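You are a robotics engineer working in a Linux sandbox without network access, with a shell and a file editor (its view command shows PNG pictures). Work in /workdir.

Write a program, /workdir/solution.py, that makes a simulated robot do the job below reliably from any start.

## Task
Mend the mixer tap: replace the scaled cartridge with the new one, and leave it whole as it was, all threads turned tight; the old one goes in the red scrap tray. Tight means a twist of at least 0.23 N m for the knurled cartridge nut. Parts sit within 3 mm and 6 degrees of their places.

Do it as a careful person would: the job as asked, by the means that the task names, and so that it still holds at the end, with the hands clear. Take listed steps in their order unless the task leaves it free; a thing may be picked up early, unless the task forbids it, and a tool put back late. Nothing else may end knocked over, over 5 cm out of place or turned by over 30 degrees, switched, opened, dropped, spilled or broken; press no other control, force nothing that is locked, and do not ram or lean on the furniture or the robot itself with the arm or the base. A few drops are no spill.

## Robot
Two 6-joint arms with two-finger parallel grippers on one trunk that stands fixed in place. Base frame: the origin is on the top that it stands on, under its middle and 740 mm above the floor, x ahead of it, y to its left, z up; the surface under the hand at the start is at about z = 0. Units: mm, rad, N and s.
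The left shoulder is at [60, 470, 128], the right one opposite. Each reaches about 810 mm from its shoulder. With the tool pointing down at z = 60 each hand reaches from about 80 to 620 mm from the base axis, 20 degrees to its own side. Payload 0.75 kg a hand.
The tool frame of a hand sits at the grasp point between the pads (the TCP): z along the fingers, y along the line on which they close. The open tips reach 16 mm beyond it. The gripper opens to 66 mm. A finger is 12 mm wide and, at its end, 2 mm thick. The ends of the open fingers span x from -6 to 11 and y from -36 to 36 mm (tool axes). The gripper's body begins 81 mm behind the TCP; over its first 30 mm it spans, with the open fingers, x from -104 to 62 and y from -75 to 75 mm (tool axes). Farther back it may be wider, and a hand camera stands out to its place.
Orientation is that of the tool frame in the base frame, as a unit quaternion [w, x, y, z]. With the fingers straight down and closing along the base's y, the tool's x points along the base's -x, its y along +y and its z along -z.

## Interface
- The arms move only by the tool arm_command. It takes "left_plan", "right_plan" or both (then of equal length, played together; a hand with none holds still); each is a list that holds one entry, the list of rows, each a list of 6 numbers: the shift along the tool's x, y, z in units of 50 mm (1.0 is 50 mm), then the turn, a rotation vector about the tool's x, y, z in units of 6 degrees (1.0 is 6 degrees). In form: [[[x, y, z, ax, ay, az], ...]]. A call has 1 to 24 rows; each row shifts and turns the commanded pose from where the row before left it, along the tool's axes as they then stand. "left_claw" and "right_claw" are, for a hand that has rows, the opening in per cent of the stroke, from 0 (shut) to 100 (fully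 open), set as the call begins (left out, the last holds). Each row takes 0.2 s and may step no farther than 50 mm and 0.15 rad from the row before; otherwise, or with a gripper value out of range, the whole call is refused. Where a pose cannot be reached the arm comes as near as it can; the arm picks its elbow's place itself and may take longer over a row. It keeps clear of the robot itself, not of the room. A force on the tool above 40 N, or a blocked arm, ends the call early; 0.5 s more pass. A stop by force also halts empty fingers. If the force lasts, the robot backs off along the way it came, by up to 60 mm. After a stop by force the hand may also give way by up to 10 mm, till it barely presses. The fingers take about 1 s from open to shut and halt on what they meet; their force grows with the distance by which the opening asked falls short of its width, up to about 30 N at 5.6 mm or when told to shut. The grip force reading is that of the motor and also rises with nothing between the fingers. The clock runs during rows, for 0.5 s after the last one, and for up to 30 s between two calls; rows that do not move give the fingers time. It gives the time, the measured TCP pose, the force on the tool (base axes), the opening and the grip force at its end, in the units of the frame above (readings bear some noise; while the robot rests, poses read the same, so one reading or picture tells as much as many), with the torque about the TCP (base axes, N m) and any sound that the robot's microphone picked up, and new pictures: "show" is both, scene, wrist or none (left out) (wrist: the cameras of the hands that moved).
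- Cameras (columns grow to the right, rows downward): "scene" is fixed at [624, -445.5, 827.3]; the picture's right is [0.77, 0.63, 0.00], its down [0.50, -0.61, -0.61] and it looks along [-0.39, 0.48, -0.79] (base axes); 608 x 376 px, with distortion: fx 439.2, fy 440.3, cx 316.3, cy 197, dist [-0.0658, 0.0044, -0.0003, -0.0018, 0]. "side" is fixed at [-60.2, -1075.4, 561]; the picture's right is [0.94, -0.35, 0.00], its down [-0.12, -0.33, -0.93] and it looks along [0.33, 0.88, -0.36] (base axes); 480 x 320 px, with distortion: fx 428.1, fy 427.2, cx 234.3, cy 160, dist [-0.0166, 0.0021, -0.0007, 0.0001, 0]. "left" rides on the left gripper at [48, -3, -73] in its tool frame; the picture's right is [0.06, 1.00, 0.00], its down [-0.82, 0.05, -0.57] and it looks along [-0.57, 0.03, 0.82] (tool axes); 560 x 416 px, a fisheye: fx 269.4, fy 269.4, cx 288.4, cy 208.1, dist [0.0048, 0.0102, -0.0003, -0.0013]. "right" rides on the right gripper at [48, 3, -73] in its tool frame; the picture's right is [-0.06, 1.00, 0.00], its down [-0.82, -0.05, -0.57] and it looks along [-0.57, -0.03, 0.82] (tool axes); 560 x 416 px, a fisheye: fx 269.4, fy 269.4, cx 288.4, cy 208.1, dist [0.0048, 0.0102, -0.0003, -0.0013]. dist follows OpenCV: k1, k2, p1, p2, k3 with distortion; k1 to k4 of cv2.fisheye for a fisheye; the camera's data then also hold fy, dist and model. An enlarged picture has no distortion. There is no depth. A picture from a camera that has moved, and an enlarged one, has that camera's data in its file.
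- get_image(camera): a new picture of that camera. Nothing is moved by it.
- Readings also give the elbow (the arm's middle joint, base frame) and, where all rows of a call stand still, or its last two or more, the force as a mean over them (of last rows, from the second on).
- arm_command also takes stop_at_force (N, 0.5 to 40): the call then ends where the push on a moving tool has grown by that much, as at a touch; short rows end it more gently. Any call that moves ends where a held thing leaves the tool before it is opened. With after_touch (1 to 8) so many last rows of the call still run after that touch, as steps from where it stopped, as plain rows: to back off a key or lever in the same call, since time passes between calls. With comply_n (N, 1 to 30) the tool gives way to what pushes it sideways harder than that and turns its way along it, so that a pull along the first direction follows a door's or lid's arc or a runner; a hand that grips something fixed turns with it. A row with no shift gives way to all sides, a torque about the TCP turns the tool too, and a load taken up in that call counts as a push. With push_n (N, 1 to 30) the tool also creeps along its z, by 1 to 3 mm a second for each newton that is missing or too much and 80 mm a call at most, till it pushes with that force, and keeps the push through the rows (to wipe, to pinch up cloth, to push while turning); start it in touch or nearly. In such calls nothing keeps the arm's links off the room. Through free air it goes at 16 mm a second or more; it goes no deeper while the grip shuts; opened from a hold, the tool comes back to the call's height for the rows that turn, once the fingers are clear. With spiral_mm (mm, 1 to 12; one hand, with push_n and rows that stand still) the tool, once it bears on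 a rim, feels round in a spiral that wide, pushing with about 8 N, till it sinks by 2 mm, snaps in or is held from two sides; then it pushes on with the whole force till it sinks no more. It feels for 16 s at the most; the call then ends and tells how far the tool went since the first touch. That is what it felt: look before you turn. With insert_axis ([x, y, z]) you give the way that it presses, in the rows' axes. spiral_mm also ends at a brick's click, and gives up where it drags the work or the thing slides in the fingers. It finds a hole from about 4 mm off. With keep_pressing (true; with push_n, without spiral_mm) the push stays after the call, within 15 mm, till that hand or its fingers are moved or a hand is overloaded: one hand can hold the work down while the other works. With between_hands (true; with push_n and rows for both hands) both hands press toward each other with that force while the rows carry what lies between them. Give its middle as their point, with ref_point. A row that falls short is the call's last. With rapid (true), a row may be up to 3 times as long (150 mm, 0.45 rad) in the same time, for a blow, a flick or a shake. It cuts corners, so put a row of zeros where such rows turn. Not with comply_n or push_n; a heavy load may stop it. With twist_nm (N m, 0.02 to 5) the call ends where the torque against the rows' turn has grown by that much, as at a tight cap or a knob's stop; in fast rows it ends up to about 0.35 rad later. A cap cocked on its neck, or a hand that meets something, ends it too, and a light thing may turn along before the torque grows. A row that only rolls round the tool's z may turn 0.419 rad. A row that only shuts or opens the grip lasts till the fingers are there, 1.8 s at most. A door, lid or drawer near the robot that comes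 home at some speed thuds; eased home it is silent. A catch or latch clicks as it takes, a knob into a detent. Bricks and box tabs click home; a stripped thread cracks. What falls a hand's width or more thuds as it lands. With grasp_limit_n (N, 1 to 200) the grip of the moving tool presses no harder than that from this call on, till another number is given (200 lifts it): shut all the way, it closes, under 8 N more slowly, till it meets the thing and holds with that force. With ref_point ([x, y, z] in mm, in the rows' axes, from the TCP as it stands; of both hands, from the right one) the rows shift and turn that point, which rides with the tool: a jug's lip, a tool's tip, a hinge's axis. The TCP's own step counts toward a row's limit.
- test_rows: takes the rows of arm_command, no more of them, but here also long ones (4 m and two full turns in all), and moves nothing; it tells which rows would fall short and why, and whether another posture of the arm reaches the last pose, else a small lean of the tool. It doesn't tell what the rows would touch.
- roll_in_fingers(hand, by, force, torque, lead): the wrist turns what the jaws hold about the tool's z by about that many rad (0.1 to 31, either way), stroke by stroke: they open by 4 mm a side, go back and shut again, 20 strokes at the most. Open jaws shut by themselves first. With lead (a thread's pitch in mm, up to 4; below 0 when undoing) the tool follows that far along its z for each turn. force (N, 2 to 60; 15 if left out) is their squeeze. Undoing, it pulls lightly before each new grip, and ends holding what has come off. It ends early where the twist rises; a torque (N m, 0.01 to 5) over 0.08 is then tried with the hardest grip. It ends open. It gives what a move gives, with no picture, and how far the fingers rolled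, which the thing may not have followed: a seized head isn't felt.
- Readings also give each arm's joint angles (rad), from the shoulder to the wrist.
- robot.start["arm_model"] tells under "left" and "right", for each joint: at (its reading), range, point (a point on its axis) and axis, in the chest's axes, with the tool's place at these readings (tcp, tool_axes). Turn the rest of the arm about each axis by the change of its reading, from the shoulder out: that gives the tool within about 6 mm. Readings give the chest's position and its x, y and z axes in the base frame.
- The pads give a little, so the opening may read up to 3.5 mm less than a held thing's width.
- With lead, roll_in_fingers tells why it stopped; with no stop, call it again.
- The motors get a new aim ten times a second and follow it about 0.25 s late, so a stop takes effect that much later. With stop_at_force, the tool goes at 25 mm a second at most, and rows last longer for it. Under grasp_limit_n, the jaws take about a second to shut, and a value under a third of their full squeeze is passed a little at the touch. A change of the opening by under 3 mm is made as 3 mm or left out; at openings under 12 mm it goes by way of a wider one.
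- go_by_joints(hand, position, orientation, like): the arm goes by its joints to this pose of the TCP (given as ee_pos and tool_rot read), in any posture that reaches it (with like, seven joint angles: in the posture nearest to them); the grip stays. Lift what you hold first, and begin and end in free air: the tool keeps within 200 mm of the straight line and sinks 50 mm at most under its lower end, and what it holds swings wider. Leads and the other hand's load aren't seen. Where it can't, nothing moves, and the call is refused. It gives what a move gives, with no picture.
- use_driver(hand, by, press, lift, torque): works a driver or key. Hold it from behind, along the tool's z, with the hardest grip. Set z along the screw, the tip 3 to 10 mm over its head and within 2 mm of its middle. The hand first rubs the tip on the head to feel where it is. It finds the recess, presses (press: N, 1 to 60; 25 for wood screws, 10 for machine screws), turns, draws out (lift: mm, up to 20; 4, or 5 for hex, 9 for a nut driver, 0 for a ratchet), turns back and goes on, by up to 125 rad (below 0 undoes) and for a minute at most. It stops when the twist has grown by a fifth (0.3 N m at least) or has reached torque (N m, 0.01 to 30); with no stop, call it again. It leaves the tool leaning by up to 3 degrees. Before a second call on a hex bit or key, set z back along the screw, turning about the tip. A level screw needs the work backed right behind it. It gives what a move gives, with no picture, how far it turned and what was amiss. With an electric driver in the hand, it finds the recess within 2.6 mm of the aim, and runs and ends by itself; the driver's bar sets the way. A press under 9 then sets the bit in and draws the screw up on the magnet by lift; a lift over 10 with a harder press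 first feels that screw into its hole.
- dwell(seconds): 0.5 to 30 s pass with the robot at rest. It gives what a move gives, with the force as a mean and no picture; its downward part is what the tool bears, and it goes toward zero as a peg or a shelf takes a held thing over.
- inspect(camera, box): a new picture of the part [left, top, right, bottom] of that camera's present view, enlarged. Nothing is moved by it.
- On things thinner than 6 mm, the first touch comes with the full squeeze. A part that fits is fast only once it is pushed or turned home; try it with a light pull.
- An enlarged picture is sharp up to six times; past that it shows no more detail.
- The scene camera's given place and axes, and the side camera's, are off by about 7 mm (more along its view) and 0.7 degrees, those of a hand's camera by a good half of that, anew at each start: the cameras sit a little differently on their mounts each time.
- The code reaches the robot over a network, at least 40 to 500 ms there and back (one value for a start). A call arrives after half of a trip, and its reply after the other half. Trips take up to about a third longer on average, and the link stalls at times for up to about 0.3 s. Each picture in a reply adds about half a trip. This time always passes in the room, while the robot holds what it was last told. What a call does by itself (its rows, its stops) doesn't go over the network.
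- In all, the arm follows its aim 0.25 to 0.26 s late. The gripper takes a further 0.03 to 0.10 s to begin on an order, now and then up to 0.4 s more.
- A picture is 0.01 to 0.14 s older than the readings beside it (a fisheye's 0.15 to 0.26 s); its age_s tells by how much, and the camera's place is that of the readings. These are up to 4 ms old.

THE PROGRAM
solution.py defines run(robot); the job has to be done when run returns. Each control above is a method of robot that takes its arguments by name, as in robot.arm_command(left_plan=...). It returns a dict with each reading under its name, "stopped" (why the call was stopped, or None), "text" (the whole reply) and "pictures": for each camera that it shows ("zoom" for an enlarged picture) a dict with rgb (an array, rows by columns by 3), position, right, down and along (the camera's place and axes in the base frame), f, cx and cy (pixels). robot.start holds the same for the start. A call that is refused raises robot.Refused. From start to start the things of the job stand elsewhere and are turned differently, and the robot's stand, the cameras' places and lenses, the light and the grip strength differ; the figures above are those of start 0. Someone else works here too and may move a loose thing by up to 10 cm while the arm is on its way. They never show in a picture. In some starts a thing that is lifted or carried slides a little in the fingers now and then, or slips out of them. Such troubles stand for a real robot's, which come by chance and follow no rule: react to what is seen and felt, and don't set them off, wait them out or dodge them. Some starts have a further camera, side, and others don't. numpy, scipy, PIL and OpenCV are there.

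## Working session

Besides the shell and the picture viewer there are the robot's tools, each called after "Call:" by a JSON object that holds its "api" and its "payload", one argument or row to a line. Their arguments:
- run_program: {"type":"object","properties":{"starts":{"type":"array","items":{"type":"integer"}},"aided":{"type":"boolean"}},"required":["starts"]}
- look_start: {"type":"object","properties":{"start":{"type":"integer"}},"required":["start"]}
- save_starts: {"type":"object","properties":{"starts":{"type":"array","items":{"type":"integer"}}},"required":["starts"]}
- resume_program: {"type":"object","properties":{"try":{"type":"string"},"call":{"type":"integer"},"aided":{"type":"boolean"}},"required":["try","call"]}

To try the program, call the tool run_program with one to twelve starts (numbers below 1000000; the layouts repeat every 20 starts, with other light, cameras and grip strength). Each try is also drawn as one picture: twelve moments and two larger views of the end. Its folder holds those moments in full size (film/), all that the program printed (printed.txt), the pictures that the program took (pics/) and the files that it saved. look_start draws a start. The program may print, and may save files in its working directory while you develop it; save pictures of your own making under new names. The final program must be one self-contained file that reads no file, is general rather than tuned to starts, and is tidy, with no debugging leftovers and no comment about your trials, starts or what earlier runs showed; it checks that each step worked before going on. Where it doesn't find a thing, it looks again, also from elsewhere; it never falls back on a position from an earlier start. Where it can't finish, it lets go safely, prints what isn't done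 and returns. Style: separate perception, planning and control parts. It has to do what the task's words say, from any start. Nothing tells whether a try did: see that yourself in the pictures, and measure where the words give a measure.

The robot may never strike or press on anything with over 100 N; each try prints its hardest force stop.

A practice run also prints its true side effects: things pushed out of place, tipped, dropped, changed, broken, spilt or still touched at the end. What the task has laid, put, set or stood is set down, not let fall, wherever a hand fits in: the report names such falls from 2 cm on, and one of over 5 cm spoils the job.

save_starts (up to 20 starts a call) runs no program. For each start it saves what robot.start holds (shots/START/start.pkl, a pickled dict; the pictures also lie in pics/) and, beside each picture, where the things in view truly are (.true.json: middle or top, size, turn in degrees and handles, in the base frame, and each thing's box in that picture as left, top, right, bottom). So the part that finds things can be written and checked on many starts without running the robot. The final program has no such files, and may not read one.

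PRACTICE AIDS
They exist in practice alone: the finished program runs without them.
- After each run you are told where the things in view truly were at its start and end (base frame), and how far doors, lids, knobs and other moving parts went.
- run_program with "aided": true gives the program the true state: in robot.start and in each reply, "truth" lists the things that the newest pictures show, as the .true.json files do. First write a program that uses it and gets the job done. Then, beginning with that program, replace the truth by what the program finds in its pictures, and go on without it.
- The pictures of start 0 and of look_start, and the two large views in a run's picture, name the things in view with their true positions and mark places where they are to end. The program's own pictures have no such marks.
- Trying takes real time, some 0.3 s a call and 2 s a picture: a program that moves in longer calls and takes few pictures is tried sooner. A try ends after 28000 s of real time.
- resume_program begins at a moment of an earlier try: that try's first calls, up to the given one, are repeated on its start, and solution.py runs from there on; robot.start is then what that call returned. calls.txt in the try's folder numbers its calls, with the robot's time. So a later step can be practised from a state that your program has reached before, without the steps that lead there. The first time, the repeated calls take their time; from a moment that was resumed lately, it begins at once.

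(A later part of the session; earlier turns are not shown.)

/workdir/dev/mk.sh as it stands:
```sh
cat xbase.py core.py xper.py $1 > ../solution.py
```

Call:
{"api": "run_program", "payload": {
  "starts": [120,121,122,123,124,125,126,127,128,129,130,131]
}}

```text
start 120: the program ran to its end; ended at 860 s after 543 calls; force stops 0; side effects: none; picture: runs/052_start120/film.png
truly, at the start (base frame, mm): new cartridge middle [387.0, 181.0, 38.0], turned 24.0 degrees; cartridge cover middle [370.0, -20.0, 124.0], turned -90.0 degrees; mixer lever middle [341.0, -20.0, 156.0], turned -90.0 degrees; mixer scrap top [305.0, -225.0, 13.0], turned -90.0 degrees; basin mixer tap middle [342.0, -20.0, 63.0], turned -90.0 degrees; red scrap tray middle [305.0, -225.0, 20.0], turned -90.0 degrees; grey work board middle [360.0, -20.0, 11.0], turned -90.0 degrees; tap leaflet middle [639.0, -6.0, 133.0], turned -90.0 degrees
truly, at the end (base frame, mm): new cartridge middle [375.0, -27.0, 130.0], turned -96.0 degrees; cartridge cover middle [375.0, -27.0, 124.0], turned -97.0 degrees; knurled cartridge nut middle [375.0, -27.0, 121.0], turned 132.0 degrees; mixer lever middle [346.0, -24.0, 156.0], turned -97.0 degrees; scaled cartridge middle [301.0, -230.0, 42.0], turned -150.0 degrees; mixer scrap top [305.0, -226.0, 13.0], turned -90.0 degrees; red scrap tray middle [305.0, -226.0, 20.0], turned -90.0 degrees
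298 Trouble: the nut is not where it was
540 The tap is mended.
calls 544 pics 95 clock 859.5 real 1598 cpu 45

start 121: the program ran to its end; ended at 829 s after 498 calls; force stops 1, the hardest at 40 N; side effects: none; picture: runs/052_start121/film.png
truly, at the start (base frame, mm): new cartridge middle [359.0, 194.0, 38.0], turned -32.0 degrees; cartridge cover middle [320.0, 30.0, 124.0], turned -90.0 degrees; mixer lever middle [291.0, 30.0, 156.0], turned -90.0 degrees; mixer scrap top [255.0, -175.0, 13.0], turned -90.0 degrees; basin mixer tap middle [292.0, 30.0, 63.0], turned -90.0 degrees; red scrap tray middle [255.0, -175.0, 20.0], turned -90.0 degrees; grey work board middle [310.0, 30.0, 11.0], turned -90.0 degrees; tap leaflet middle [579.0, -10.0, 133.0], turned -90.0 degrees
truly, at the end (base frame, mm): new cartridge middle [321.0, 32.0, 130.0], turned 88.0 degrees; cartridge cover middle [320.0, 32.0, 124.0], turned -92.0 degrees; mixer lever middle [291.0, 33.0, 156.0], turned -94.0 degrees; scaled cartridge middle [254.0, -175.0, 42.0], turned -120.0 degrees; mixer scrap top [255.0, -174.0, 13.0], turned -90.0 degrees; red scrap tray middle [255.0, -174.0, 20.0], turned -90.0 degrees; basin mixer tap middle [292.0, 32.0, 63.0], turned -91.0 degrees
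495 The tap is mended.
calls 499 pics 86 clock 829.2 real 1581 cpu 41

start 122: the program ran to its end; ended at 599 s after 383 calls; force stops 0; side effects: none; picture: runs/052_start122/film.png
truly, at the start (base frame, mm): new cartridge middle [357.0, 95.0, 38.0], turned -152.0 degrees; cartridge cover middle [370.0, -20.0, 124.0], turned -90.0 degrees; mixer lever middle [341.0, -20.0, 156.0], turned -90.0 degrees; mixer scrap top [305.0, -225.0, 13.0], turned -90.0 degrees; basin mixer tap middle [342.0, -20.0, 63.0], turned -90.0 degrees; red scrap tray middle [305.0, -225.0, 20.0], turned -90.0 degrees; grey work board middle [360.0, -20.0, 11.0], turned -90.0 degrees; tap leaflet middle [612.0, -2.0, 133.0], turned -90.0 degrees
truly, at the end (base frame, mm): new cartridge middle [370.0, -20.0, 130.0], turned 179.0 degrees; cartridge cover middle [428.0, -265.0, 26.0], turned -90.0 degrees; knurled cartridge nut middle [369.0, -19.0, 128.0], turned 131.0 degrees; mixer lever middle [300.0, 200.0, 20.0], turned -89.0 degrees; scaled cartridge middle [304.0, -224.0, 42.0], turned -120.0 degrees; mixer scrap top [305.0, -225.0, 13.0], turned -90.0 degrees; red scrap tray middle [305.0, -225.0, 20.0], turned -90.0 degrees
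351 Trouble: the nut is not to be seen on the tap
360 Trouble: the nut is not to be seen on the tap
365 Trouble: the nut is not to be seen on the tap
370 Trouble: the nut is not to be seen on the tap
375 Trouble: the nut is not to be seen on the tap
380 Trouble: the nut is not to be seen on the tap
380 Giving up: too many tries. Not done: tightening the nut, putting the cover on, putting the lever on, pressing the lever home
calls 384 pics 72 clock 598.9 real 1079 cpu 35

start 123: the program ran to its end; ended at 735 s after 494 calls; force stops 0; side effects: none; picture: runs/052_start123/film.png
truly, at the start (base frame, mm): new cartridge middle [301.0, 169.0, 38.0], turned 121.0 degrees; cartridge cover middle [270.0, 30.0, 124.0], turned -90.0 degrees; mixer lever middle [241.0, 30.0, 156.0], turned -90.0 degrees; mixer scrap top [205.0, -175.0, 13.0], turned -90.0 degrees; basin mixer tap middle [242.0, 30.0, 63.0], turned -90.0 degrees; red scrap tray middle [205.0, -175.0, 20.0], turned -90.0 degrees; grey work board middle [260.0, 30.0, 11.0], turned -90.0 degrees; tap leaflet middle [523.0, -12.0, 133.0], turned -89.0 degrees
truly, at the end (base frame, mm): new cartridge middle [272.0, 34.0, 130.0], turned 93.0 degrees; cartridge cover middle [273.0, 35.0, 124.0], turned -87.0 degrees; mixer lever middle [244.0, 34.0, 156.0], turned -89.0 degrees; scaled cartridge middle [204.0, -174.0, 42.0], turned -119.0 degrees; mixer scrap top [205.0, -174.0, 13.0], turned -90.0 degrees; red scrap tray middle [205.0, -174.0, 20.0], turned -90.0 degrees
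271 Trouble: the nut is not where it was
491 The tap is mended.
calls 495 pics 90 clock 734.6 real 1469 cpu 42

start 124: the program ran to its end; ended at 754 s after 507 calls; force stops 0; side effects: none; picture: runs/052_start124/film.png
truly, at the start (base frame, mm): new cartridge middle [268.0, 127.0, 38.0], turned -179.0 degrees; cartridge cover middle [270.0, -20.0, 124.0], turned -90.0 degrees; mixer lever middle [241.0, -20.0, 156.0], turned -90.0 degrees; mixer scrap top [205.0, -225.0, 13.0], turned -90.0 degrees; basin mixer tap middle [242.0, -20.0, 63.0], turned -90.0 degrees; red scrap tray middle [205.0, -225.0, 20.0], turned -90.0 degrees; grey work board middle [260.0, -20.0, 11.0], turned -90.0 degrees; tap leaflet middle [515.0, -146.0, 133.0], turned -91.0 degrees
truly, at the end (base frame, mm): new cartridge middle [274.0, -25.0, 130.0], turned 85.0 degrees; cartridge cover middle [273.0, -26.0, 124.0], turned -95.0 degrees; knurled cartridge nut middle [274.0, -25.0, 121.0], turned 85.0 degrees; mixer lever middle [245.0, -23.0, 156.0], turned -95.0 degrees; scaled cartridge middle [204.0, -225.0, 42.0], turned -120.0 degrees; mixer scrap top [205.0, -225.0, 13.0], turned -90.0 degrees; tap leaflet middle [515.0, -146.0, 133.0], turned -91.0 degrees; red scrap tray middle [205.0, -225.0, 20.0], turned -90.0 degrees
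504 The tap is mended.
calls 508 pics 86 clock 754.3 real 1491 cpu 41

start 125: the program ran to its end; ended at 920 s after 521 calls; force stops 0; side effects: none; picture: runs/052_start125/film.png
truly, at the start (base frame, mm): new cartridge middle [262.0, 220.0, 38.0], turned -61.0 degrees; cartridge cover middle [320.0, 30.0, 124.0], turned -90.0 degrees; mixer lever middle [291.0, 30.0, 156.0], turned -90.0 degrees; mixer scrap top [255.0, -175.0, 13.0], turned -90.0 degrees; basin mixer tap middle [292.0, 30.0, 63.0], turned -90.0 degrees; red scrap tray middle [255.0, -175.0, 20.0], turned -90.0 degrees; grey work board middle [310.0, 30.0, 11.0], turned -90.0 degrees; tap leaflet middle [574.0, -16.0, 133.0], turned -87.0 degrees
truly, at the end (base frame, mm): new cartridge middle [326.0, 37.0, 130.0], turned 6.0 degrees; cartridge cover middle [326.0, 37.0, 124.0], turned -83.0 degrees; mixer lever middle [297.0, 34.0, 156.0], turned -83.0 degrees; scaled cartridge middle [255.0, -175.0, 42.0], turned -120.0 degrees; mixer scrap top [255.0, -174.0, 13.0], turned -90.0 degrees; red scrap tray middle [255.0, -174.0, 20.0], turned -90.0 degrees; basin mixer tap middle [298.0, 34.0, 63.0], turned -83.0 degrees
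286 Trouble: the nut is not where it was
518 The tap is mended.
calls 522 pics 93 clock 919.5 real 1704 cpu 47

start 126: the program ran to its end; ended at 762 s after 525 calls; force stops 1, the hardest at 40 N; side effects: none; picture: runs/052_start126/film.png
truly, at the start (base frame, mm): new cartridge middle [312.0, 222.0, 38.0], turned 139.0 degrees; cartridge cover middle [320.0, 30.0, 124.0], turned -90.0 degrees; mixer lever middle [291.0, 30.0, 156.0], turned -90.0 degrees; mixer scrap top [255.0, -175.0, 13.0], turned -90.0 degrees; basin mixer tap middle [292.0, 30.0, 63.0], turned -90.0 degrees; red scrap tray middle [255.0, -175.0, 20.0], turned -90.0 degrees; grey work board middle [310.0, 30.0, 11.0], turned -90.0 degrees; tap leaflet middle [587.0, -52.0, 133.0], turned -87.0 degrees
truly, at the end (base frame, mm): new cartridge middle [322.0, 32.0, 130.0], turned 180.0 degrees; cartridge cover middle [322.0, 30.0, 124.0], turned -85.0 degrees; mixer lever middle [293.0, 31.0, 156.0], turned -90.0 degrees; scaled cartridge middle [255.0, -176.0, 42.0], turned -121.0 degrees; mixer scrap top [255.0, -175.0, 13.0], turned -90.0 degrees; red scrap tray middle [255.0, -175.0, 20.0], turned -90.0 degrees
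44 Trouble: the lever is not where it was put
205 Trouble: the fingers did not close squarely on the old cartridge
522 The tap is mended.
calls 526 pics 93 clock 762.1 real 1519 cpu 51

start 127: the program ran to its end; ended at 739 s after 488 calls; force stops 0; side effects: none; picture: runs/052_start127/film.png
truly, at the start (base frame, mm): new cartridge middle [414.0, 66.0, 38.0], turned -7.0 degrees; cartridge cover middle [320.0, 30.0, 124.0], turned -90.0 degrees; mixer lever middle [291.0, 30.0, 156.0], turned -90.0 degrees; mixer scrap top [255.0, -175.0, 13.0], turned -90.0 degrees; basin mixer tap middle [292.0, 30.0, 63.0], turned -90.0 degrees; red scrap tray middle [255.0, -175.0, 20.0], turned -90.0 degrees; grey work board middle [310.0, 30.0, 11.0], turned -90.0 degrees; tap leaflet middle [574.0, 52.0, 133.0], turned -93.0 degrees
truly, at the end (base frame, mm): new cartridge middle [320.0, 31.0, 130.0], turned 90.0 degrees; cartridge cover middle [319.0, 31.0, 124.0], turned -90.0 degrees; mixer lever middle [291.0, 31.0, 156.0], turned -91.0 degrees; scaled cartridge middle [255.0, -176.0, 42.0], turned -120.0 degrees; mixer scrap top [255.0, -175.0, 13.0], turned -90.0 degrees; red scrap tray middle [255.0, -175.0, 20.0], turned -90.0 degrees
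485 The tap is mended.
calls 489 pics 86 clock 738.9 real 1463 cpu 40

start 128: the program ran to its end; ended at 1263 s after 607 calls; force stops 0; side effects: none; picture: runs/052_start128/film.png
truly, at the start (base frame, mm): new cartridge middle [403.0, 228.0, 38.0], turned 4.0 degrees; cartridge cover middle [370.0, 30.0, 124.0], turned -90.0 degrees; mixer lever middle [341.0, 30.0, 156.0], turned -90.0 degrees; mixer scrap top [305.0, -175.0, 13.0], turned -90.0 degrees; basin mixer tap middle [342.0, 30.0, 63.0], turned -90.0 degrees; red scrap tray middle [305.0, -175.0, 20.0], turned -90.0 degrees; grey work board middle [360.0, 30.0, 11.0], turned -90.0 degrees; tap leaflet middle [646.0, 16.0, 133.0], turned -89.0 degrees
truly, at the end (base frame, mm): new cartridge middle [372.0, 33.0, 130.0], turned 1.0 degrees; cartridge cover middle [372.0, 32.0, 124.0], turned -90.0 degrees; mixer lever middle [343.0, 32.0, 156.0], turned -90.0 degrees; scaled cartridge middle [306.0, -177.0, 42.0], turned -120.0 degrees; mixer scrap top [305.0, -174.0, 13.0], turned -90.0 degrees; red scrap tray middle [305.0, -174.0, 20.0], turned -90.0 degrees; basin mixer tap middle [343.0, 33.0, 63.0], turned -91.0 degrees
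29 Trouble: the lever does not come free
40 Trouble: the lever is not where it was
461 Trouble: the lever is not where it was
604 The tap is mended.
calls 608 pics 118 clock 1262.6 real 2416 cpu 212

start 129: the program ran to its end; ended at 780 s after 518 calls; force stops 1, the hardest at 40 N; side effects: none; picture: runs/052_start129/film.png
truly, at the start (base frame, mm): new cartridge middle [350.0, 163.0, 38.0], turned -45.0 degrees; cartridge cover middle [370.0, 30.0, 124.0], turned -90.0 degrees; mixer lever middle [341.0, 30.0, 156.0], turned -90.0 degrees; mixer scrap top [305.0, -175.0, 13.0], turned -90.0 degrees; red scrap tray middle [305.0, -175.0, 20.0], turned -90.0 degrees; basin mixer tap middle [342.0, 30.0, 63.0], turned -90.0 degrees; grey work board middle [360.0, 30.0, 11.0], turned -90.0 degrees; tap leaflet middle [626.0, 43.0, 133.0], turned -94.0 degrees
truly, at the end (base frame, mm): new cartridge middle [370.0, 30.0, 130.0], turned -93.0 degrees; cartridge cover middle [370.0, 30.0, 124.0], turned -90.0 degrees; mixer lever middle [341.0, 32.0, 156.0], turned -92.0 degrees; scaled cartridge middle [303.0, -176.0, 42.0], turned -120.0 degrees; mixer scrap top [305.0, -175.0, 13.0], turned -90.0 degrees; red scrap tray middle [305.0, -175.0, 20.0], turned -90.0 degrees; basin mixer tap middle [341.0, 32.0, 63.0], turned -92.0 degrees
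284 Trouble: the nut is not where it was
515 The tap is mended.
calls 519 pics 92 clock 779.9 real 1537 cpu 47

start 130: the program ran to its end; ended at 759 s after 509 calls; force stops 0; side effects: none; picture: runs/052_start130/film.png
truly, at the start (base frame, mm): new cartridge middle [298.0, 102.0, 38.0], turned -80.0 degrees; cartridge cover middle [320.0, -20.0, 124.0], turned -90.0 degrees; mixer lever middle [291.0, -20.0, 156.0], turned -90.0 degrees; mixer scrap top [255.0, -225.0, 13.0], turned -90.0 degrees; red scrap tray middle [255.0, -225.0, 20.0], turned -90.0 degrees; basin mixer tap middle [292.0, -20.0, 63.0], turned -90.0 degrees; grey work board middle [310.0, -20.0, 11.0], turned -90.0 degrees; tap leaflet middle [583.0, -63.0, 133.0], turned -90.0 degrees
truly, at the end (base frame, mm): new cartridge middle [324.0, -25.0, 130.0], turned -94.0 degrees; cartridge cover middle [323.0, -25.0, 124.0], turned -95.0 degrees; knurled cartridge nut middle [324.0, -25.0, 121.0], turned 77.0 degrees; mixer lever middle [295.0, -23.0, 156.0], turned -94.0 degrees; scaled cartridge middle [255.0, -225.0, 42.0], turned -120.0 degrees; mixer scrap top [255.0, -225.0, 13.0], turned -90.0 degrees; red scrap tray middle [255.0, -225.0, 20.0], turned -90.0 degrees; tap leaflet middle [583.0, -63.0, 133.0], turned -90.0 degrees
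506 The tap is mended.
calls 510 pics 86 clock 759.3 real 1463 cpu 43

start 131: the program ran to its end; ended at 1001 s after 518 calls; force stops 0; side effects: none; picture: runs/052_start131/film.png
truly, at the start (base frame, mm): new cartridge middle [207.0, 204.0, 38.0], turned -143.0 degrees; cartridge cover middle [220.0, -20.0, 124.0], turned -90.0 degrees; mixer lever middle [191.0, -20.0, 156.0], turned -90.0 degrees; mixer scrap top [155.0, -225.0, 13.0], turned -90.0 degrees; basin mixer tap middle [192.0, -20.0, 63.0], turned -90.0 degrees; grey work board middle [210.0, -20.0, 11.0], turned -90.0 degrees; tap leaflet middle [487.0, -27.0, 133.0], turned -87.0 degrees; red scrap tray middle [155.0, -225.0, 20.0], turned -90.0 degrees
truly, at the end (base frame, mm): new cartridge middle [220.0, -20.0, 130.0], turned -179.0 degrees; cartridge cover middle [220.0, -21.0, 124.0], turned -91.0 degrees; knurled cartridge nut middle [220.0, -20.0, 121.0], turned 88.0 degrees; mixer lever middle [191.0, -20.0, 156.0], turned -90.0 degrees; scaled cartridge middle [156.0, -226.0, 42.0], turned 30.0 degrees; mixer scrap top [155.0, -225.0, 13.0], turned -90.0 degrees; red scrap tray middle [155.0, -225.0, 20.0], turned -90.0 degrees; tap leaflet middle [487.0, -27.0, 133.0], turned -87.0 degrees
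515 The tap is mended.
calls 519 pics 86 clock 1000.7 real 1875 cpu 43
```

```bash
cd /workdir; ls; ls src; wc -l src/*.py; ls runs | tail -15
```

```text
dev
pics
runs
shots
solution.py
src
src_bak1
src_bak2
src_bak3
src_bak4
src_bak5
src_bak6
start0
v
a_geo.py
b_scene.py
b_see.py
b_shapes.py
c_chain.py
crop.py
d_arm.py
dbg.py
e_job.py
ed.py
fo.py
k1.py
k2.py
k3.py
k4.py
lg.py
mk.sh
mx.sh
my.sh
old
rep.py
sh.py
t1.py
t10.py
t11.py
t12.py
t13.py
t14.py
t15.py
t16.py
t17.py
t18.py
t19.py
t2.py
t20.py
t21.py
t22.py
t23.py
t24.py
t25.py
t26.py
t27.py
t3.py
t4.py
t5.py
t6.py
t7.py
t8.py
t9.py
t_lib.py
tr.py
tt.sh
x1.py
x2.py
x3.py
x4.py
x5.py
x6.py
x8.py
x9.py
   100 src/a_geo.py
   204 src/b_scene.py
   273 src/b_see.py
    82 src/b_shapes.py
   242 src/c_chain.py
    11 src/crop.py
   194 src/d_arm.py
    81 src/dbg.py
   480 src/e_job.py
     2 src/ed.py
     8 src/fo.py
    16 src/k1.py
     5 src/k2.py
    15 src/k3.py
    12 src/k4.py
     5 src/lg.py
    12 src/rep.py
     8 src/sh.py
     8 src/t1.py
    12 src/t10.py
    13 src/t11.py
     6 src/t12.py
    22 src/t13.py
     9 src/t14.py
    11 src/t15.py
    12 src/t16.py
    26 src/t17.py
    24 src/t18.py
     9 src/t19.py
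    15 src/t2.py
     8 src/t20.py
    28 src/t21.py
    25 src/t22.py
    23 src/t23.py
    26 src/t24.py
    25 src/t25.py
    15 src/t26.py
    14 src/t27.py
    14 src/t3.py
    13 src/t4.py
    10 src/t5.py
     9 src/t6.py
    21 src/t7.py
    12 src/t8.py
    36 src/t9.py
    60 src/t_lib.py
     8 src/tr.py
    25 src/x1.py
    21 src/x2.py
    28 src/x3.py
    14 src/x4.py
    28 src/x5.py
    24 src/x6.py
    27 src/x8.py
    11 src/x9.py
  2442 total
051_start113
051_start115
051_start95
052_start120
052_start121
052_start122
052_start123
052_start124
052_start125
052_start126
052_start127
052_start128
052_start129
052_start130
052_start131
```

```bash
cd /workdir/src; cat tt.sh; cat sh.py; cat rep.py; cat mk.sh
```

```text
# tt.sh run_start from to [width]
d=$(ls -d /workdir/runs/0$(echo $1 | sed 's/_/_start/')); awk -v a=$2 -v b=$3 '$1>=a && $1<=b' $d/trace.txt | grep -Ev "${5:-measure .* 0\.[0-3][0-9] \[|locate|head pan}" | tr -s ' ' | cut -c1-${4:-150}
from t_lib import *
# usage: sh.py cols width run:i,i,ir run:i ...
cols=int(sys.argv[1]); w=int(sys.argv[2]); ims=[]; L=[]
for a in sys.argv[3:]:
    n,I=a.split(':'); R=Run(n); I=I.split(',')
    if I==['z']: I=[str(i) for i,l in enumerate(R.LOG) if l[0]=='inspect']
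    ims+=[R.show(int(i.strip('r')),w,'r' in i) for i in I]; L+=[n+':'+i for i in I]
mont(ims,cols,w,labels=L)
from t_lib import *
# compact report of runs: rep.py 31 [starts]
for d in sorted(glob.glob(f'/workdir/runs/{int(sys.argv[1]):03d}_start*'),key=lambda d:int(d.split('start')[1])):
    s=d.split('start')[1]
    if sys.argv[2:] and s not in sys.argv[2:]: continue
    L=open(d+'/trace.txt').read().split('\n'); print('==',s)
    tw=[l.split('Tz')[1].split()[0] for l in L if 'roll(-0.025' in l]
    for l in L:
        t=' '.join(l.split())
        if 'PRINT' in t or 'press(' in t or 'follow_tap' in t or ('!!' in t and 'heard: snap' not in t and 'heard: pop' not in t and 'torque grew' not in t): print('  ',t[:150])
    low=[(l.split()[0],l.split('measure ')[1].split('[')[0]) for l in L if 'measure ' in l and 0.4<float(l.split('[')[0].split()[-1])<0.58]
    print('   twists',' '.join(tw),'| bear',[l.split('bear(')[1].split(')')[0] for l in L if 'bear(-' in l][-1:],'| low',' '.join(a+':'+b.strip() for a,b in low))
cd /workdir/src; cat a_geo.py b_see.py b_shapes.py b_scene.py c_chain.py d_arm.py e_job.py $@ > ../solution.py; python3 -c "import ast;ast.parse(open('../solution.py').read())"
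```

```bash
cd /workdir/src; cat e_job.py
```

```text
# ----------------------------------------------------------------------------------------------------------------------
# Control: the job
# ----------------------------------------------------------------------------------------------------------------------

STANDING = [3, 3, 0, 0, 0, 2]
MOUNTED = [1, 1, 2, 0.02, 0.02, 0.05]
THREADED = [0.3, 0.3, 1.5, 0, 0, 0]
HELD = [1.5, 0.5, 1.5, 0.01, 0.04, 0.02]
THREAD, STROKE, TIGHT = 19.0, 5.4, 0.40


class Job:
    """wound is the angle by which the nut is turned onto its thread, which is THREAD long."""

    def __init__(self, robot):
        self.robot, self.scene, self.hands = robot, Scene(), []
        self.wound, self.tugs = THREAD, 0

    # Looking

    def locate_hands(self, reply, board):
        """Makes hands that take the board to be at this pose, and scores how well their own pictures agree."""
        scene, score = Scene(), 0
        hands = [Hand(self.robot, side, inverse(board), reply) for side in ("left", "right")]
        for hand in hands:
            hand.camera.pose, reading = find_mount(hand.lens, hand.camera.pose, hand.opening), hand.pose
            if hand.camera.pose is None:
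                return 0, hands
            found = scene.locate_anew(hand.camera, hand.view(reply["pictures"][hand.side]))
            score += found[scene.board][1] + found[scene.tap][1] - 4 * np.linalg.norm(gap(hand.pose, reading)[:3])
            hand.learn(True)
        return score, hands

    def survey(self):
        """Finds the board and where the hands truly are. For a further try the hands turn their cameras another way."""
        reply = self.robot.start
        for swing in (0, 4, -8, 12, -16):
            if swing:
                rows = [[[0, 0, 0, 0, 0, int(np.sign(swing))]] * abs(swing) + [[0] * 6] * 3]
                reply = self.robot.arm_command(left_plan=rows, right_plan=rows, show="both")
            boards = [find_board(View(picture)) for picture in reply["pictures"].values()]
            tries = [self.locate_hands(reply, board) for board in boards if board is not None]
            score, hands = max(tries + [(0, [])], key=lambda entry: entry[0])
            if score > 250:
                self.hands = hands
                return
        raise Fatal("the cameras do not show the tap on its board")

    def look(self, hand, focus=None, wide=True):
        """Takes pictures, an enlarged one if there is a thing to focus on, and corrects the hand's pose by them."""
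        hand.settle()
        scene, views = self.scene, [hand.wide_view()] if wide else []
        if focus:
            views.append(hand.close_view(carry(focus.placed, 20 * UP), 100 if focus is scene.tray else 70))
        found = scene.locate(hand.camera, views, 3 if wide else 1.5)
        if wide and found[scene.board][0] < 0.6:
            found = scene.locate_anew(hand.camera, views[0])
        share, count = found[scene.tap]
        if wide and share < 0.6 and count > 100 * share and scene.follow_tap(hand.camera, views[0]):
            found = scene.locate(hand.camera, views)
        hand.learn(wide and found[scene.board][1] > 60)
        return views

    def sees(self, hand, thing, spread, wide=False):
        """Measures the thing anew; tells whether it is about where it was thought to be."""
        share = self.scene.measure(hand.camera, self.look(hand, thing, wide), thing, spread)
        hand.learn(False)
        return share >= FOUND or not wide and self.sees(hand, thing, spread, True)

    def check_load(self, hand, wide=False):
        """Measures how the load sits in the fingers, also if it has slid or swung in them."""
        part = hand.load
        if not self.sees(hand, part, HELD if part.sides != 4 else HELD[:5] + [0], wide):
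            swings = [frame(turn([0, angle, 0]), PADS) @ frame(position=-PADS) @ part.pose
                      for angle in steps(0.5, 0.125)]
            if not self.scene.best_of(hand.camera, self.look(hand, part), part, swings, [4, 0.5, 4, 0.01, 0.06, 0]):
                raise Trouble(f"the {part.name} has shifted in the fingers")
            hand.learn(False)

    def seek(self, hand, thing):
        view, radius = self.look(hand)[0], 75 if thing.sides > 2 else 120
        return any(self.scene.recognise(hand.camera, hand.close_view(place, radius), thing, place)
                   for place in self.scene.likely_places(hand.camera, view, thing))

    def seek_on_tap(self, hand, part):
        """Tells whether the part lies on the tap, straight or askew."""
        scene, before = self.scene, part.pose
        self.travel(hand, hand.over(scene.tap.pose[:3, 3], 215, 0.35))
        part.attach(scene.tap)
        part.pose = upright((part.seat + part.entry) / 2 * UP, yaw_of(part.pose))
        scene.things.append(part)
        poses = [nudged(part.pose, tilt) for tilt in grid(about_x=steps(0.2, 0.2), about_y=steps(0.2, 0.2))]
        if scene.best_of(hand.camera, self.look(hand, part), part, poses, [2, 2, 6, 0.08, 0.08, 0.2]):
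            return True
        scene.forget(part)
        part.pose = before
        return False

    def find(self, thing):
        """Searches for a thing whose place is not known, first from where the hands are and then from elsewhere."""
        scene = self.scene
        if thing in scene.things:
            return
        hands = sorted(self.hands, key=lambda hand: hand.parked)
        if scene.over_tap(thing) and self.seek_on_tap(hands[0], thing):
            return
        if any(self.seek(hand, thing) for hand in hands if not hand.parked and hand.pose[2, 3] > 170):
            return
        last, points = thing.pose[:3, 3], grid([-190, -60, 70], [-250, -100, 100, 250])[:, :3]
        for point in [last] + sorted(points, key=lambda point: np.linalg.norm(point - last)):
            hand = self.hand_near(point)
            self.travel(hand, plan_view(hand, point), 66 if hand.load is None else None)
            if self.seek(hand, thing):
                return
        raise Fatal(f"the {thing.name} is nowhere to be seen")

    # Moving

    def hand_near(self, point):
        """The hand that reaches over the point with the less stretched arm."""
        def stretch(hand):
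            joints, miss = hand.chain.solve(hand.over(point, 160))
            return miss / 50 - joints[2]

        return min(self.hands, key=stretch)

    def park(self, hand):
        if not hand.parked:
            shoulder = hand.chain.points[0]
            goal = pointing_down([shoulder[0] + 330, shoulder[1] - 40 * np.sign(shoulder[1]), 240])
            hand.follow(plan_path(self.scene, hand, goal))
            hand.parked = True

    def travel(self, hand, goal, opening=None):
        for other in self.hands:
            if other is not hand:
                self.park(other)
        hand.parked = False
        stopped = hand.follow(plan_path(self.scene, hand, goal), opening)
        if stopped:
            raise Trouble(f"the {hand.name} was stopped on its way: {stopped}")

    def back_off(self, hand):
        """Raises the hand till it, and what it holds, is clear of what stands around; tells whether it got there."""
        others, rise = [thing for thing in self.scene.things if thing is not hand.load], max(0, 80 - hand.pose[2, 3])
        while rise < 120 and clearance(carry(raised(hand.pose, rise), hand.outline()), others) < 20:
            rise += 5
        return not rise or hand.creep(raised((hand.load or hand).placed, rise), 12)

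    # Handling parts

    def approach(self, hand, part, grip):
        """Brings the open fingers round the part. The grip counts as failed till they are there."""
        planned, spread = resting(part) @ grip.pose, MOUNTED if part.parent is self.scene.tap else STANDING
        part.failed_grips.append(planned)
        self.travel(hand, raised(planned, lift_from(part, part.parent, self.scene)), opening_for(grip.width))
        for wide, height, pace, tolerance in ((True, 18, 20, 3), (False, 0, 6, 1.0)):
            if not self.sees(hand, part, spread, wide):
                self.scene.forget(part)
                raise Trouble(f"the {part.name} is not where it was")
            goal = resting(part) @ grip.pose
            if np.abs(gap(goal, planned) / np.repeat([12, 0.4], 3)).max() > 1:
                raise Trouble(f"the {part.name} has moved")
            if not hand.creep(raised(goal, height), pace, tolerance):
                raise Trouble(f"the fingers were held up on their way round the {part.name}")
        part.failed_grips.pop()

    def pick(self, part, places):
        """Takes the part with a grip that suits one of the places, and lifts it clear; gives the hand."""
        scene, plan = self.scene, plan_grip(self.scene, self.hands, part, resting(part), places)
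        if plan is None:
            scene.forget(part)
            raise Trouble(f"no hand can take the {part.name} from where it is")
        hand, grip = plan
        self.approach(hand, part, grip)
        hand.set_fingers(0)
        if abs(hand.opening - grip.width) > 2:
            raise Trouble(f"the fingers did not close squarely on the {part.name}")
        holder, start, before = part.parent, part.placed, part.pose
        part.attach(hand)
        hand.load, part.width, part.laid = part, grip.width, False
        for each in self.hands:
            each.heard = ""
        if part.sides == 4 or holder is not scene.tap:  # the pads centre a loose part, and square up a square stem
            held, rotation = carry(grip.pose, PADS), grip.pose[:3, :3].T if part.sides == 4 else part.pose[:3, :3]
            part.pose = frame(rotation, carry(part.pose, held) * [1, 0, 1] - rotation @ held)
        loose, pace = (self.loosen(hand, start), 10) if holder is scene.tap else (True, 30)
        if loose and hand.creep(raised(start, lift_from(part, holder, scene)), pace):
            return hand
        hand.creep(raised(part.placed, min(0, start[2, 3] + 4 - part.placed[2, 3])), 6)
        self.let_go(hand, holder)
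        part.pose = before
        raise Trouble(f"the {part.name} does not come free")

    def loosen(self, hand, start):
        """Starts the load off the tap; tells whether it comes. A lever that is snapped on needs a tug."""
        if hand.load is not self.scene.lever:
            return hand.creep(raised(start, 6), 4)
        hand.bear(6)
        if hand.load.placed[2, 3] > start[2, 3] + 4:
            return True
        self.tugs += 1
        hand.tug(min(25 + 25 * self.tugs, 120))
        hand.bear(0)
        return "pop" in hand.heard or hand.load.placed[2, 3] > start[2, 3] + 25

    def let_go(self, hand, holder):
        part, hand.load, part.laid = hand.load, None, True
        part.attach(holder if holder is self.scene.tap else None)
        hand.set_fingers(opening_for(part.width))

    def bring_over(self, hand, places):
        """Carries the load to above the best of the places; gives that place."""
        scene, part = self.scene, hand.load
        holder, pose = plan_place(scene, hand, part, Grip(inverse(part.pose), part.width), places)[1]
        self.travel(hand, raised(holder.placed @ pose, lift_from(part, holder, scene)) @ inverse(part.pose))
        return holder, pose

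    def set_down(self, hand, holder, pose):
        """Lowers the load to its place, lets it go and takes the hand away."""
        lift = lift_from(hand.load, holder, self.scene)
        if holder is self.scene.tap:
            self.insert(hand, pose)
        else:
            hand.creep(raised(holder.placed @ pose, 14), 25)
            hand.creep(raised(holder.placed @ pose, -0.5), 6)
        self.let_go(hand, holder)
        hand.creep(raised(hand.pose, 18), 9)
        hand.creep(raised(hand.pose, lift - 18), 40)

    def insert(self, hand, pose):
        """Lowers the held part onto the tap, feeling for the way in if it meets a rim."""
        part, tap = hand.load, self.scene.tap

        def goal(height):
            return tap.placed @ raised(pose, height - part.seat)

        for again in (False, True):
            hand.creep(goal(part.entry + 10), 8)
            self.check_load(hand, again)
            hand.creep(goal(part.entry + 3), 3, 0.6)
            if not hand.creep(goal(part.rest + 0.5), 3) and part.placed[2, 3] > part.rest + 2.5:
                hand.press(6, spiral_mm=3)
            if part.placed[2, 3] < part.rest + 3.5:
                return
        raise Trouble(f"the {part.name} does not go into its place")

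    def move(self, part, places):
        """Takes the part to the best of the places, each a holder and a pose in its frame, and sees it there."""
        scene, hand = self.scene, self.pick(part, places)
        holder, pose = self.bring_over(hand, places)
        if holder is scene.tray and not self.sees(hand, holder, STANDING, wide=True):
            scene.forget(holder)
            self.find(holder)
            holder, pose = self.bring_over(hand, places)
            self.sees(hand, holder, STANDING, wide=True)
        self.check_load(hand, wide=holder is not scene.tray)
        self.set_down(hand, holder, pose)
        if 0.1 < tilt_of(pose) < 1.4:  # let go on its edge, the part drops onto its foot and is sought anew
            scene.forget(part)
        elif not self.sees(hand, part, MOUNTED if holder is scene.tap else STANDING):
            scene.forget(part)
            raise Trouble(f"the {part.name} is not where it was put")

    def stand_up(self, part):
        """Sets a part that has fallen over upright again, in several moves if that cannot be done in one."""
        for limit in range(70, 200, 30):
            self.find(part)
            if part.stands:
                return
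            self.move(part, plan_stand_up(self.scene, self.hands, part, limit))
        raise Trouble(f"the {part.name} still lies on its side")

    # Turning the nut

    def see_nut(self, hand):
        nut = self.scene.nut
        nut.pose = upright(np.interp(self.wound, [0, THREAD], [nut.rest, nut.seat]) * UP)
        if not self.sees(hand, nut, THREADED, wide=True):
            raise Trouble("the nut is not to be seen on the tap")

    def over_nut(self):
        """Brings the nearer hand over the nut, with its fingers straight down."""
        scene, hand = self.scene, self.hand_near(self.scene.tap.pose[:3, 3])
        self.travel(hand, hand.over(scene.tap.pose[:3, 3], 200, 0.2), 66)
        self.see_nut(hand)
        self.travel(hand, hand.over(scene.tap.pose[:3, 3], 160))
        return hand

    def grip_nut(self, hand, wrist, offset):
        """Grips the nut anew with the last joint at this angle, the nut's axis offset mm from that of the joint."""
        nut = self.scene.nut
        if hand.opening < 50:
            hand.set_fingers(54)
        hand.roll(wrist - hand.wrist, 0.4)
        self.see_nut(hand)
        heading = yaw_of(hand.pose @ inverse(pointing_down((0, 0, 0))))
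        grip = grip_on(nut.holds[0], heading, 0, np.array([offset, 0, PADS[2]]))
        hand.creep(upright(nut.placed[:3, 3]) @ grip.pose, 6, 0.6)
        hand.set_fingers(0)
        if abs(hand.opening - nut.width) > 2:
            raise Trouble("the fingers did not close on the nut")

    def turn_nut(self, hand, angle, pace, **options):
        before = hand.wrist
        stopped = hand.roll(angle, pace, **options)
        self.wound -= hand.wrist - before
        if hand.opening < self.scene.nut.width - 4:
            raise Trouble("the nut slipped out of the fingers")
        return stopped

    def leave_nut(self, hand):
        hand.set_fingers(66)
        hand.roll(-hand.wrist, 0.4)
        hand.creep(raised(hand.pose, 25), 15)

    def unscrew(self):
        hand = self.over_nut()
        if self.wound > THREAD - 0.3:
            self.grip_nut(hand, -0.2, PADS[0])
            self.turn_nut(hand, 0.4, 0.05)
        for _ in range(max(1, int(np.ceil((self.wound + 2) / STROKE)))):
            self.grip_nut(hand, -STROKE / 2, 0.5)
            self.turn_nut(hand, STROKE, 0.25)
        self.leave_nut(hand)
        self.scene.nut.pose = upright(self.scene.nut.rest * UP)

    def run_down(self, hand):
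        """Turns the nut on till it meets resistance, slowly near the end of its thread."""
        for _ in range(6):
            self.grip_nut(hand, STROKE / 2, 0.5)
            brisk = np.clip(THREAD - 1.3 - self.wound, 0, STROKE)
            if (self.turn_nut(hand, -brisk, 0.12, twist_nm=0.15)
                    or self.turn_nut(hand, brisk - STROKE, 0.03, twist_nm=0.12)):
                return
        raise Trouble("the nut does not take on its thread")

    # The steps

    def take_off(self, part):
        scene = self.scene
        self.find(part)
        if part.parent is scene.tap:
            if part is scene.nut:
                self.unscrew()
            self.move(part, plan_spots(scene, self.hands, part, turned([np.eye(4)], part.turns)))

    def scrap(self):
        scene = self.scene
        self.find(scene.tray)
        self.find(scene.old)
        if not (scene.old.laid and scene.in_tray(carry(scene.old.placed, 20 * UP))):
            stances = turned([np.eye(4)] if scene.old.stands else scene.old.lying)
            self.move(scene.old, [(scene.tray, raised(stance, TRAY_FLOOR)) for stance in stances])

    def put_on(self, part):
        self.stand_up(part)
        self.move(part, [(self.scene.tap, upright(part.seat * UP, yaw)) for yaw in part.turns])
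        if not part.sits():
            raise Trouble(f"the {part.name} does not sit in its place")
        part.pose = upright(part.rest * UP, yaw_of(part.pose))
        if part is self.scene.nut:
            self.wound = 0.0

    def tighten(self):
        """Tightens the nut till the wrist reads TIGHT, which leaves room for the friction in that reading."""
        nut, twists = self.scene.nut, [0.0]
        if nut.parent is not self.scene.tap:
            self.put_on(nut)
        hand = self.over_nut()
        self.run_down(hand)
        self.grip_nut(hand, 0.3, PADS[0])
        while len(twists) < 24 and np.mean(twists[-2:]) < TIGHT - 0.02 * sum(twist > 0.3 for twist in twists):
            self.turn_nut(hand, -0.025, 0.025)
            twists.append(hand.twist)
        self.leave_nut(hand)
        if max(twists) < 0.3:
            raise Trouble("the nut is not tight yet")
        if not self.sees(hand, nut, THREADED) or nut.pose[2, 3] > nut.seat + 2:
            self.take_off(nut)
            raise Trouble("the nut had jammed above its seat")
        nut.pose = upright(nut.seat * UP)

    def press_home(self):
        """Presses on the lever's hub with the fingertips till it snaps onto the stem."""
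        scene, lever, hand = self.scene, self.scene.lever, self.hand_near(self.scene.tap.pose[:3, 3])

        def over_hub(height, lean):
            tips = frame(position=[9 if lean else 4, 0, 16.5])
            return hand.over(scene.tap.pose[:3, 3], lever.seat + lever.height + height, lean) @ inverse(tips)

        def snapped():
            return any("snap" in each.heard for each in self.hands)

        if lever.parent is not scene.tap or not lever.sits():
            self.put_on(lever)
        if snapped():
            return
        lean = min(np.radians([0, 4, 8]), key=lambda lean: hand.chain.strain([over_hub(8, lean)]) + 60 * lean)
        self.travel(hand, over_hub(25, 2 * lean), 66)
        self.sees(hand, lever, MOUNTED, wide=True)
        hand.set_fingers(14)
        hand.creep(over_hub(3, lean), 8, 1.0)
        for force in range(6, 30, 2):
            if hand.bear(-force) or snapped():
                break
        hand.bear(0)
        hand.creep(over_hub(25, 2 * lean), 15)
        hand.set_fingers(66)
        if not self.sees(hand, lever, MOUNTED):
            scene.forget(lever)
        if not snapped():
            raise Trouble("the lever has not snapped home")

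    # The course of the job

    def recover(self):
        """Brings the hands into free air and sets down what they still hold. What sticks on the tap is left there."""
        for hand in self.hands:
            part = hand.load
            if part and (hand.opening < part.width - 4 or not self.back_off(hand) and self.scene.over_tap(part)):
                self.scene.forget(part)
                hand.load = None
            if not hand.parked and not hand.load:
                hand.set_fingers(min(66, hand.opening + 25))
                self.back_off(hand)
        for hand in self.hands:
            if hand.load:
                part = hand.load
                easiest = min(part.stances, key=lambda stance: (stance @ inverse(part.pose))[2, 2])
                self.set_down(hand, *self.bring_over(hand, plan_spots(self.scene, [hand], part, turned([easiest]))))
                self.scene.forget(part)

    def attempt(self, step, *arguments):
        for again in range(6):
            try:
                if again:
                    self.recover()
                return step(*arguments)
            except Trouble as trouble:
                print("Trouble:", trouble)
        raise Fatal("too many tries")

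    def withdraw(self):
        self.recover()
        for hand in self.hands:
            self.park(hand)

    def run(self):
        scene = self.scene
        plan = [("finding the tap", self.survey),
                ("finding the scrap tray", self.find, scene.tray),
                ("finding the new cartridge", self.find, scene.new),
                ("taking the lever off", self.take_off, scene.lever),
                ("taking the cover off", self.take_off, scene.cover),
                ("taking the nut off", self.take_off, scene.nut),
                ("scrapping the old cartridge", self.scrap),
                ("fitting the new cartridge", self.put_on, scene.new),
                ("putting the nut on", self.put_on, scene.nut),
                ("tightening the nut", self.tighten),
                ("putting the cover on", self.put_on, scene.cover),
                ("putting the lever on", self.put_on, scene.lever),
                ("pressing the lever home", self.press_home)]
        try:
            while plan:
                self.attempt(*plan[0][1:])
                plan.pop(0)
            print("The tap is mended.")
        except Fatal as reason:
            print(f"Giving up: {reason}. Not done:", ", ".join(step[0] for step in plan))
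        try:
            self.attempt(self.withdraw)
        except Fatal:
            print("The hands could not be withdrawn.")


def run(robot):
    Job(robot).run()
```

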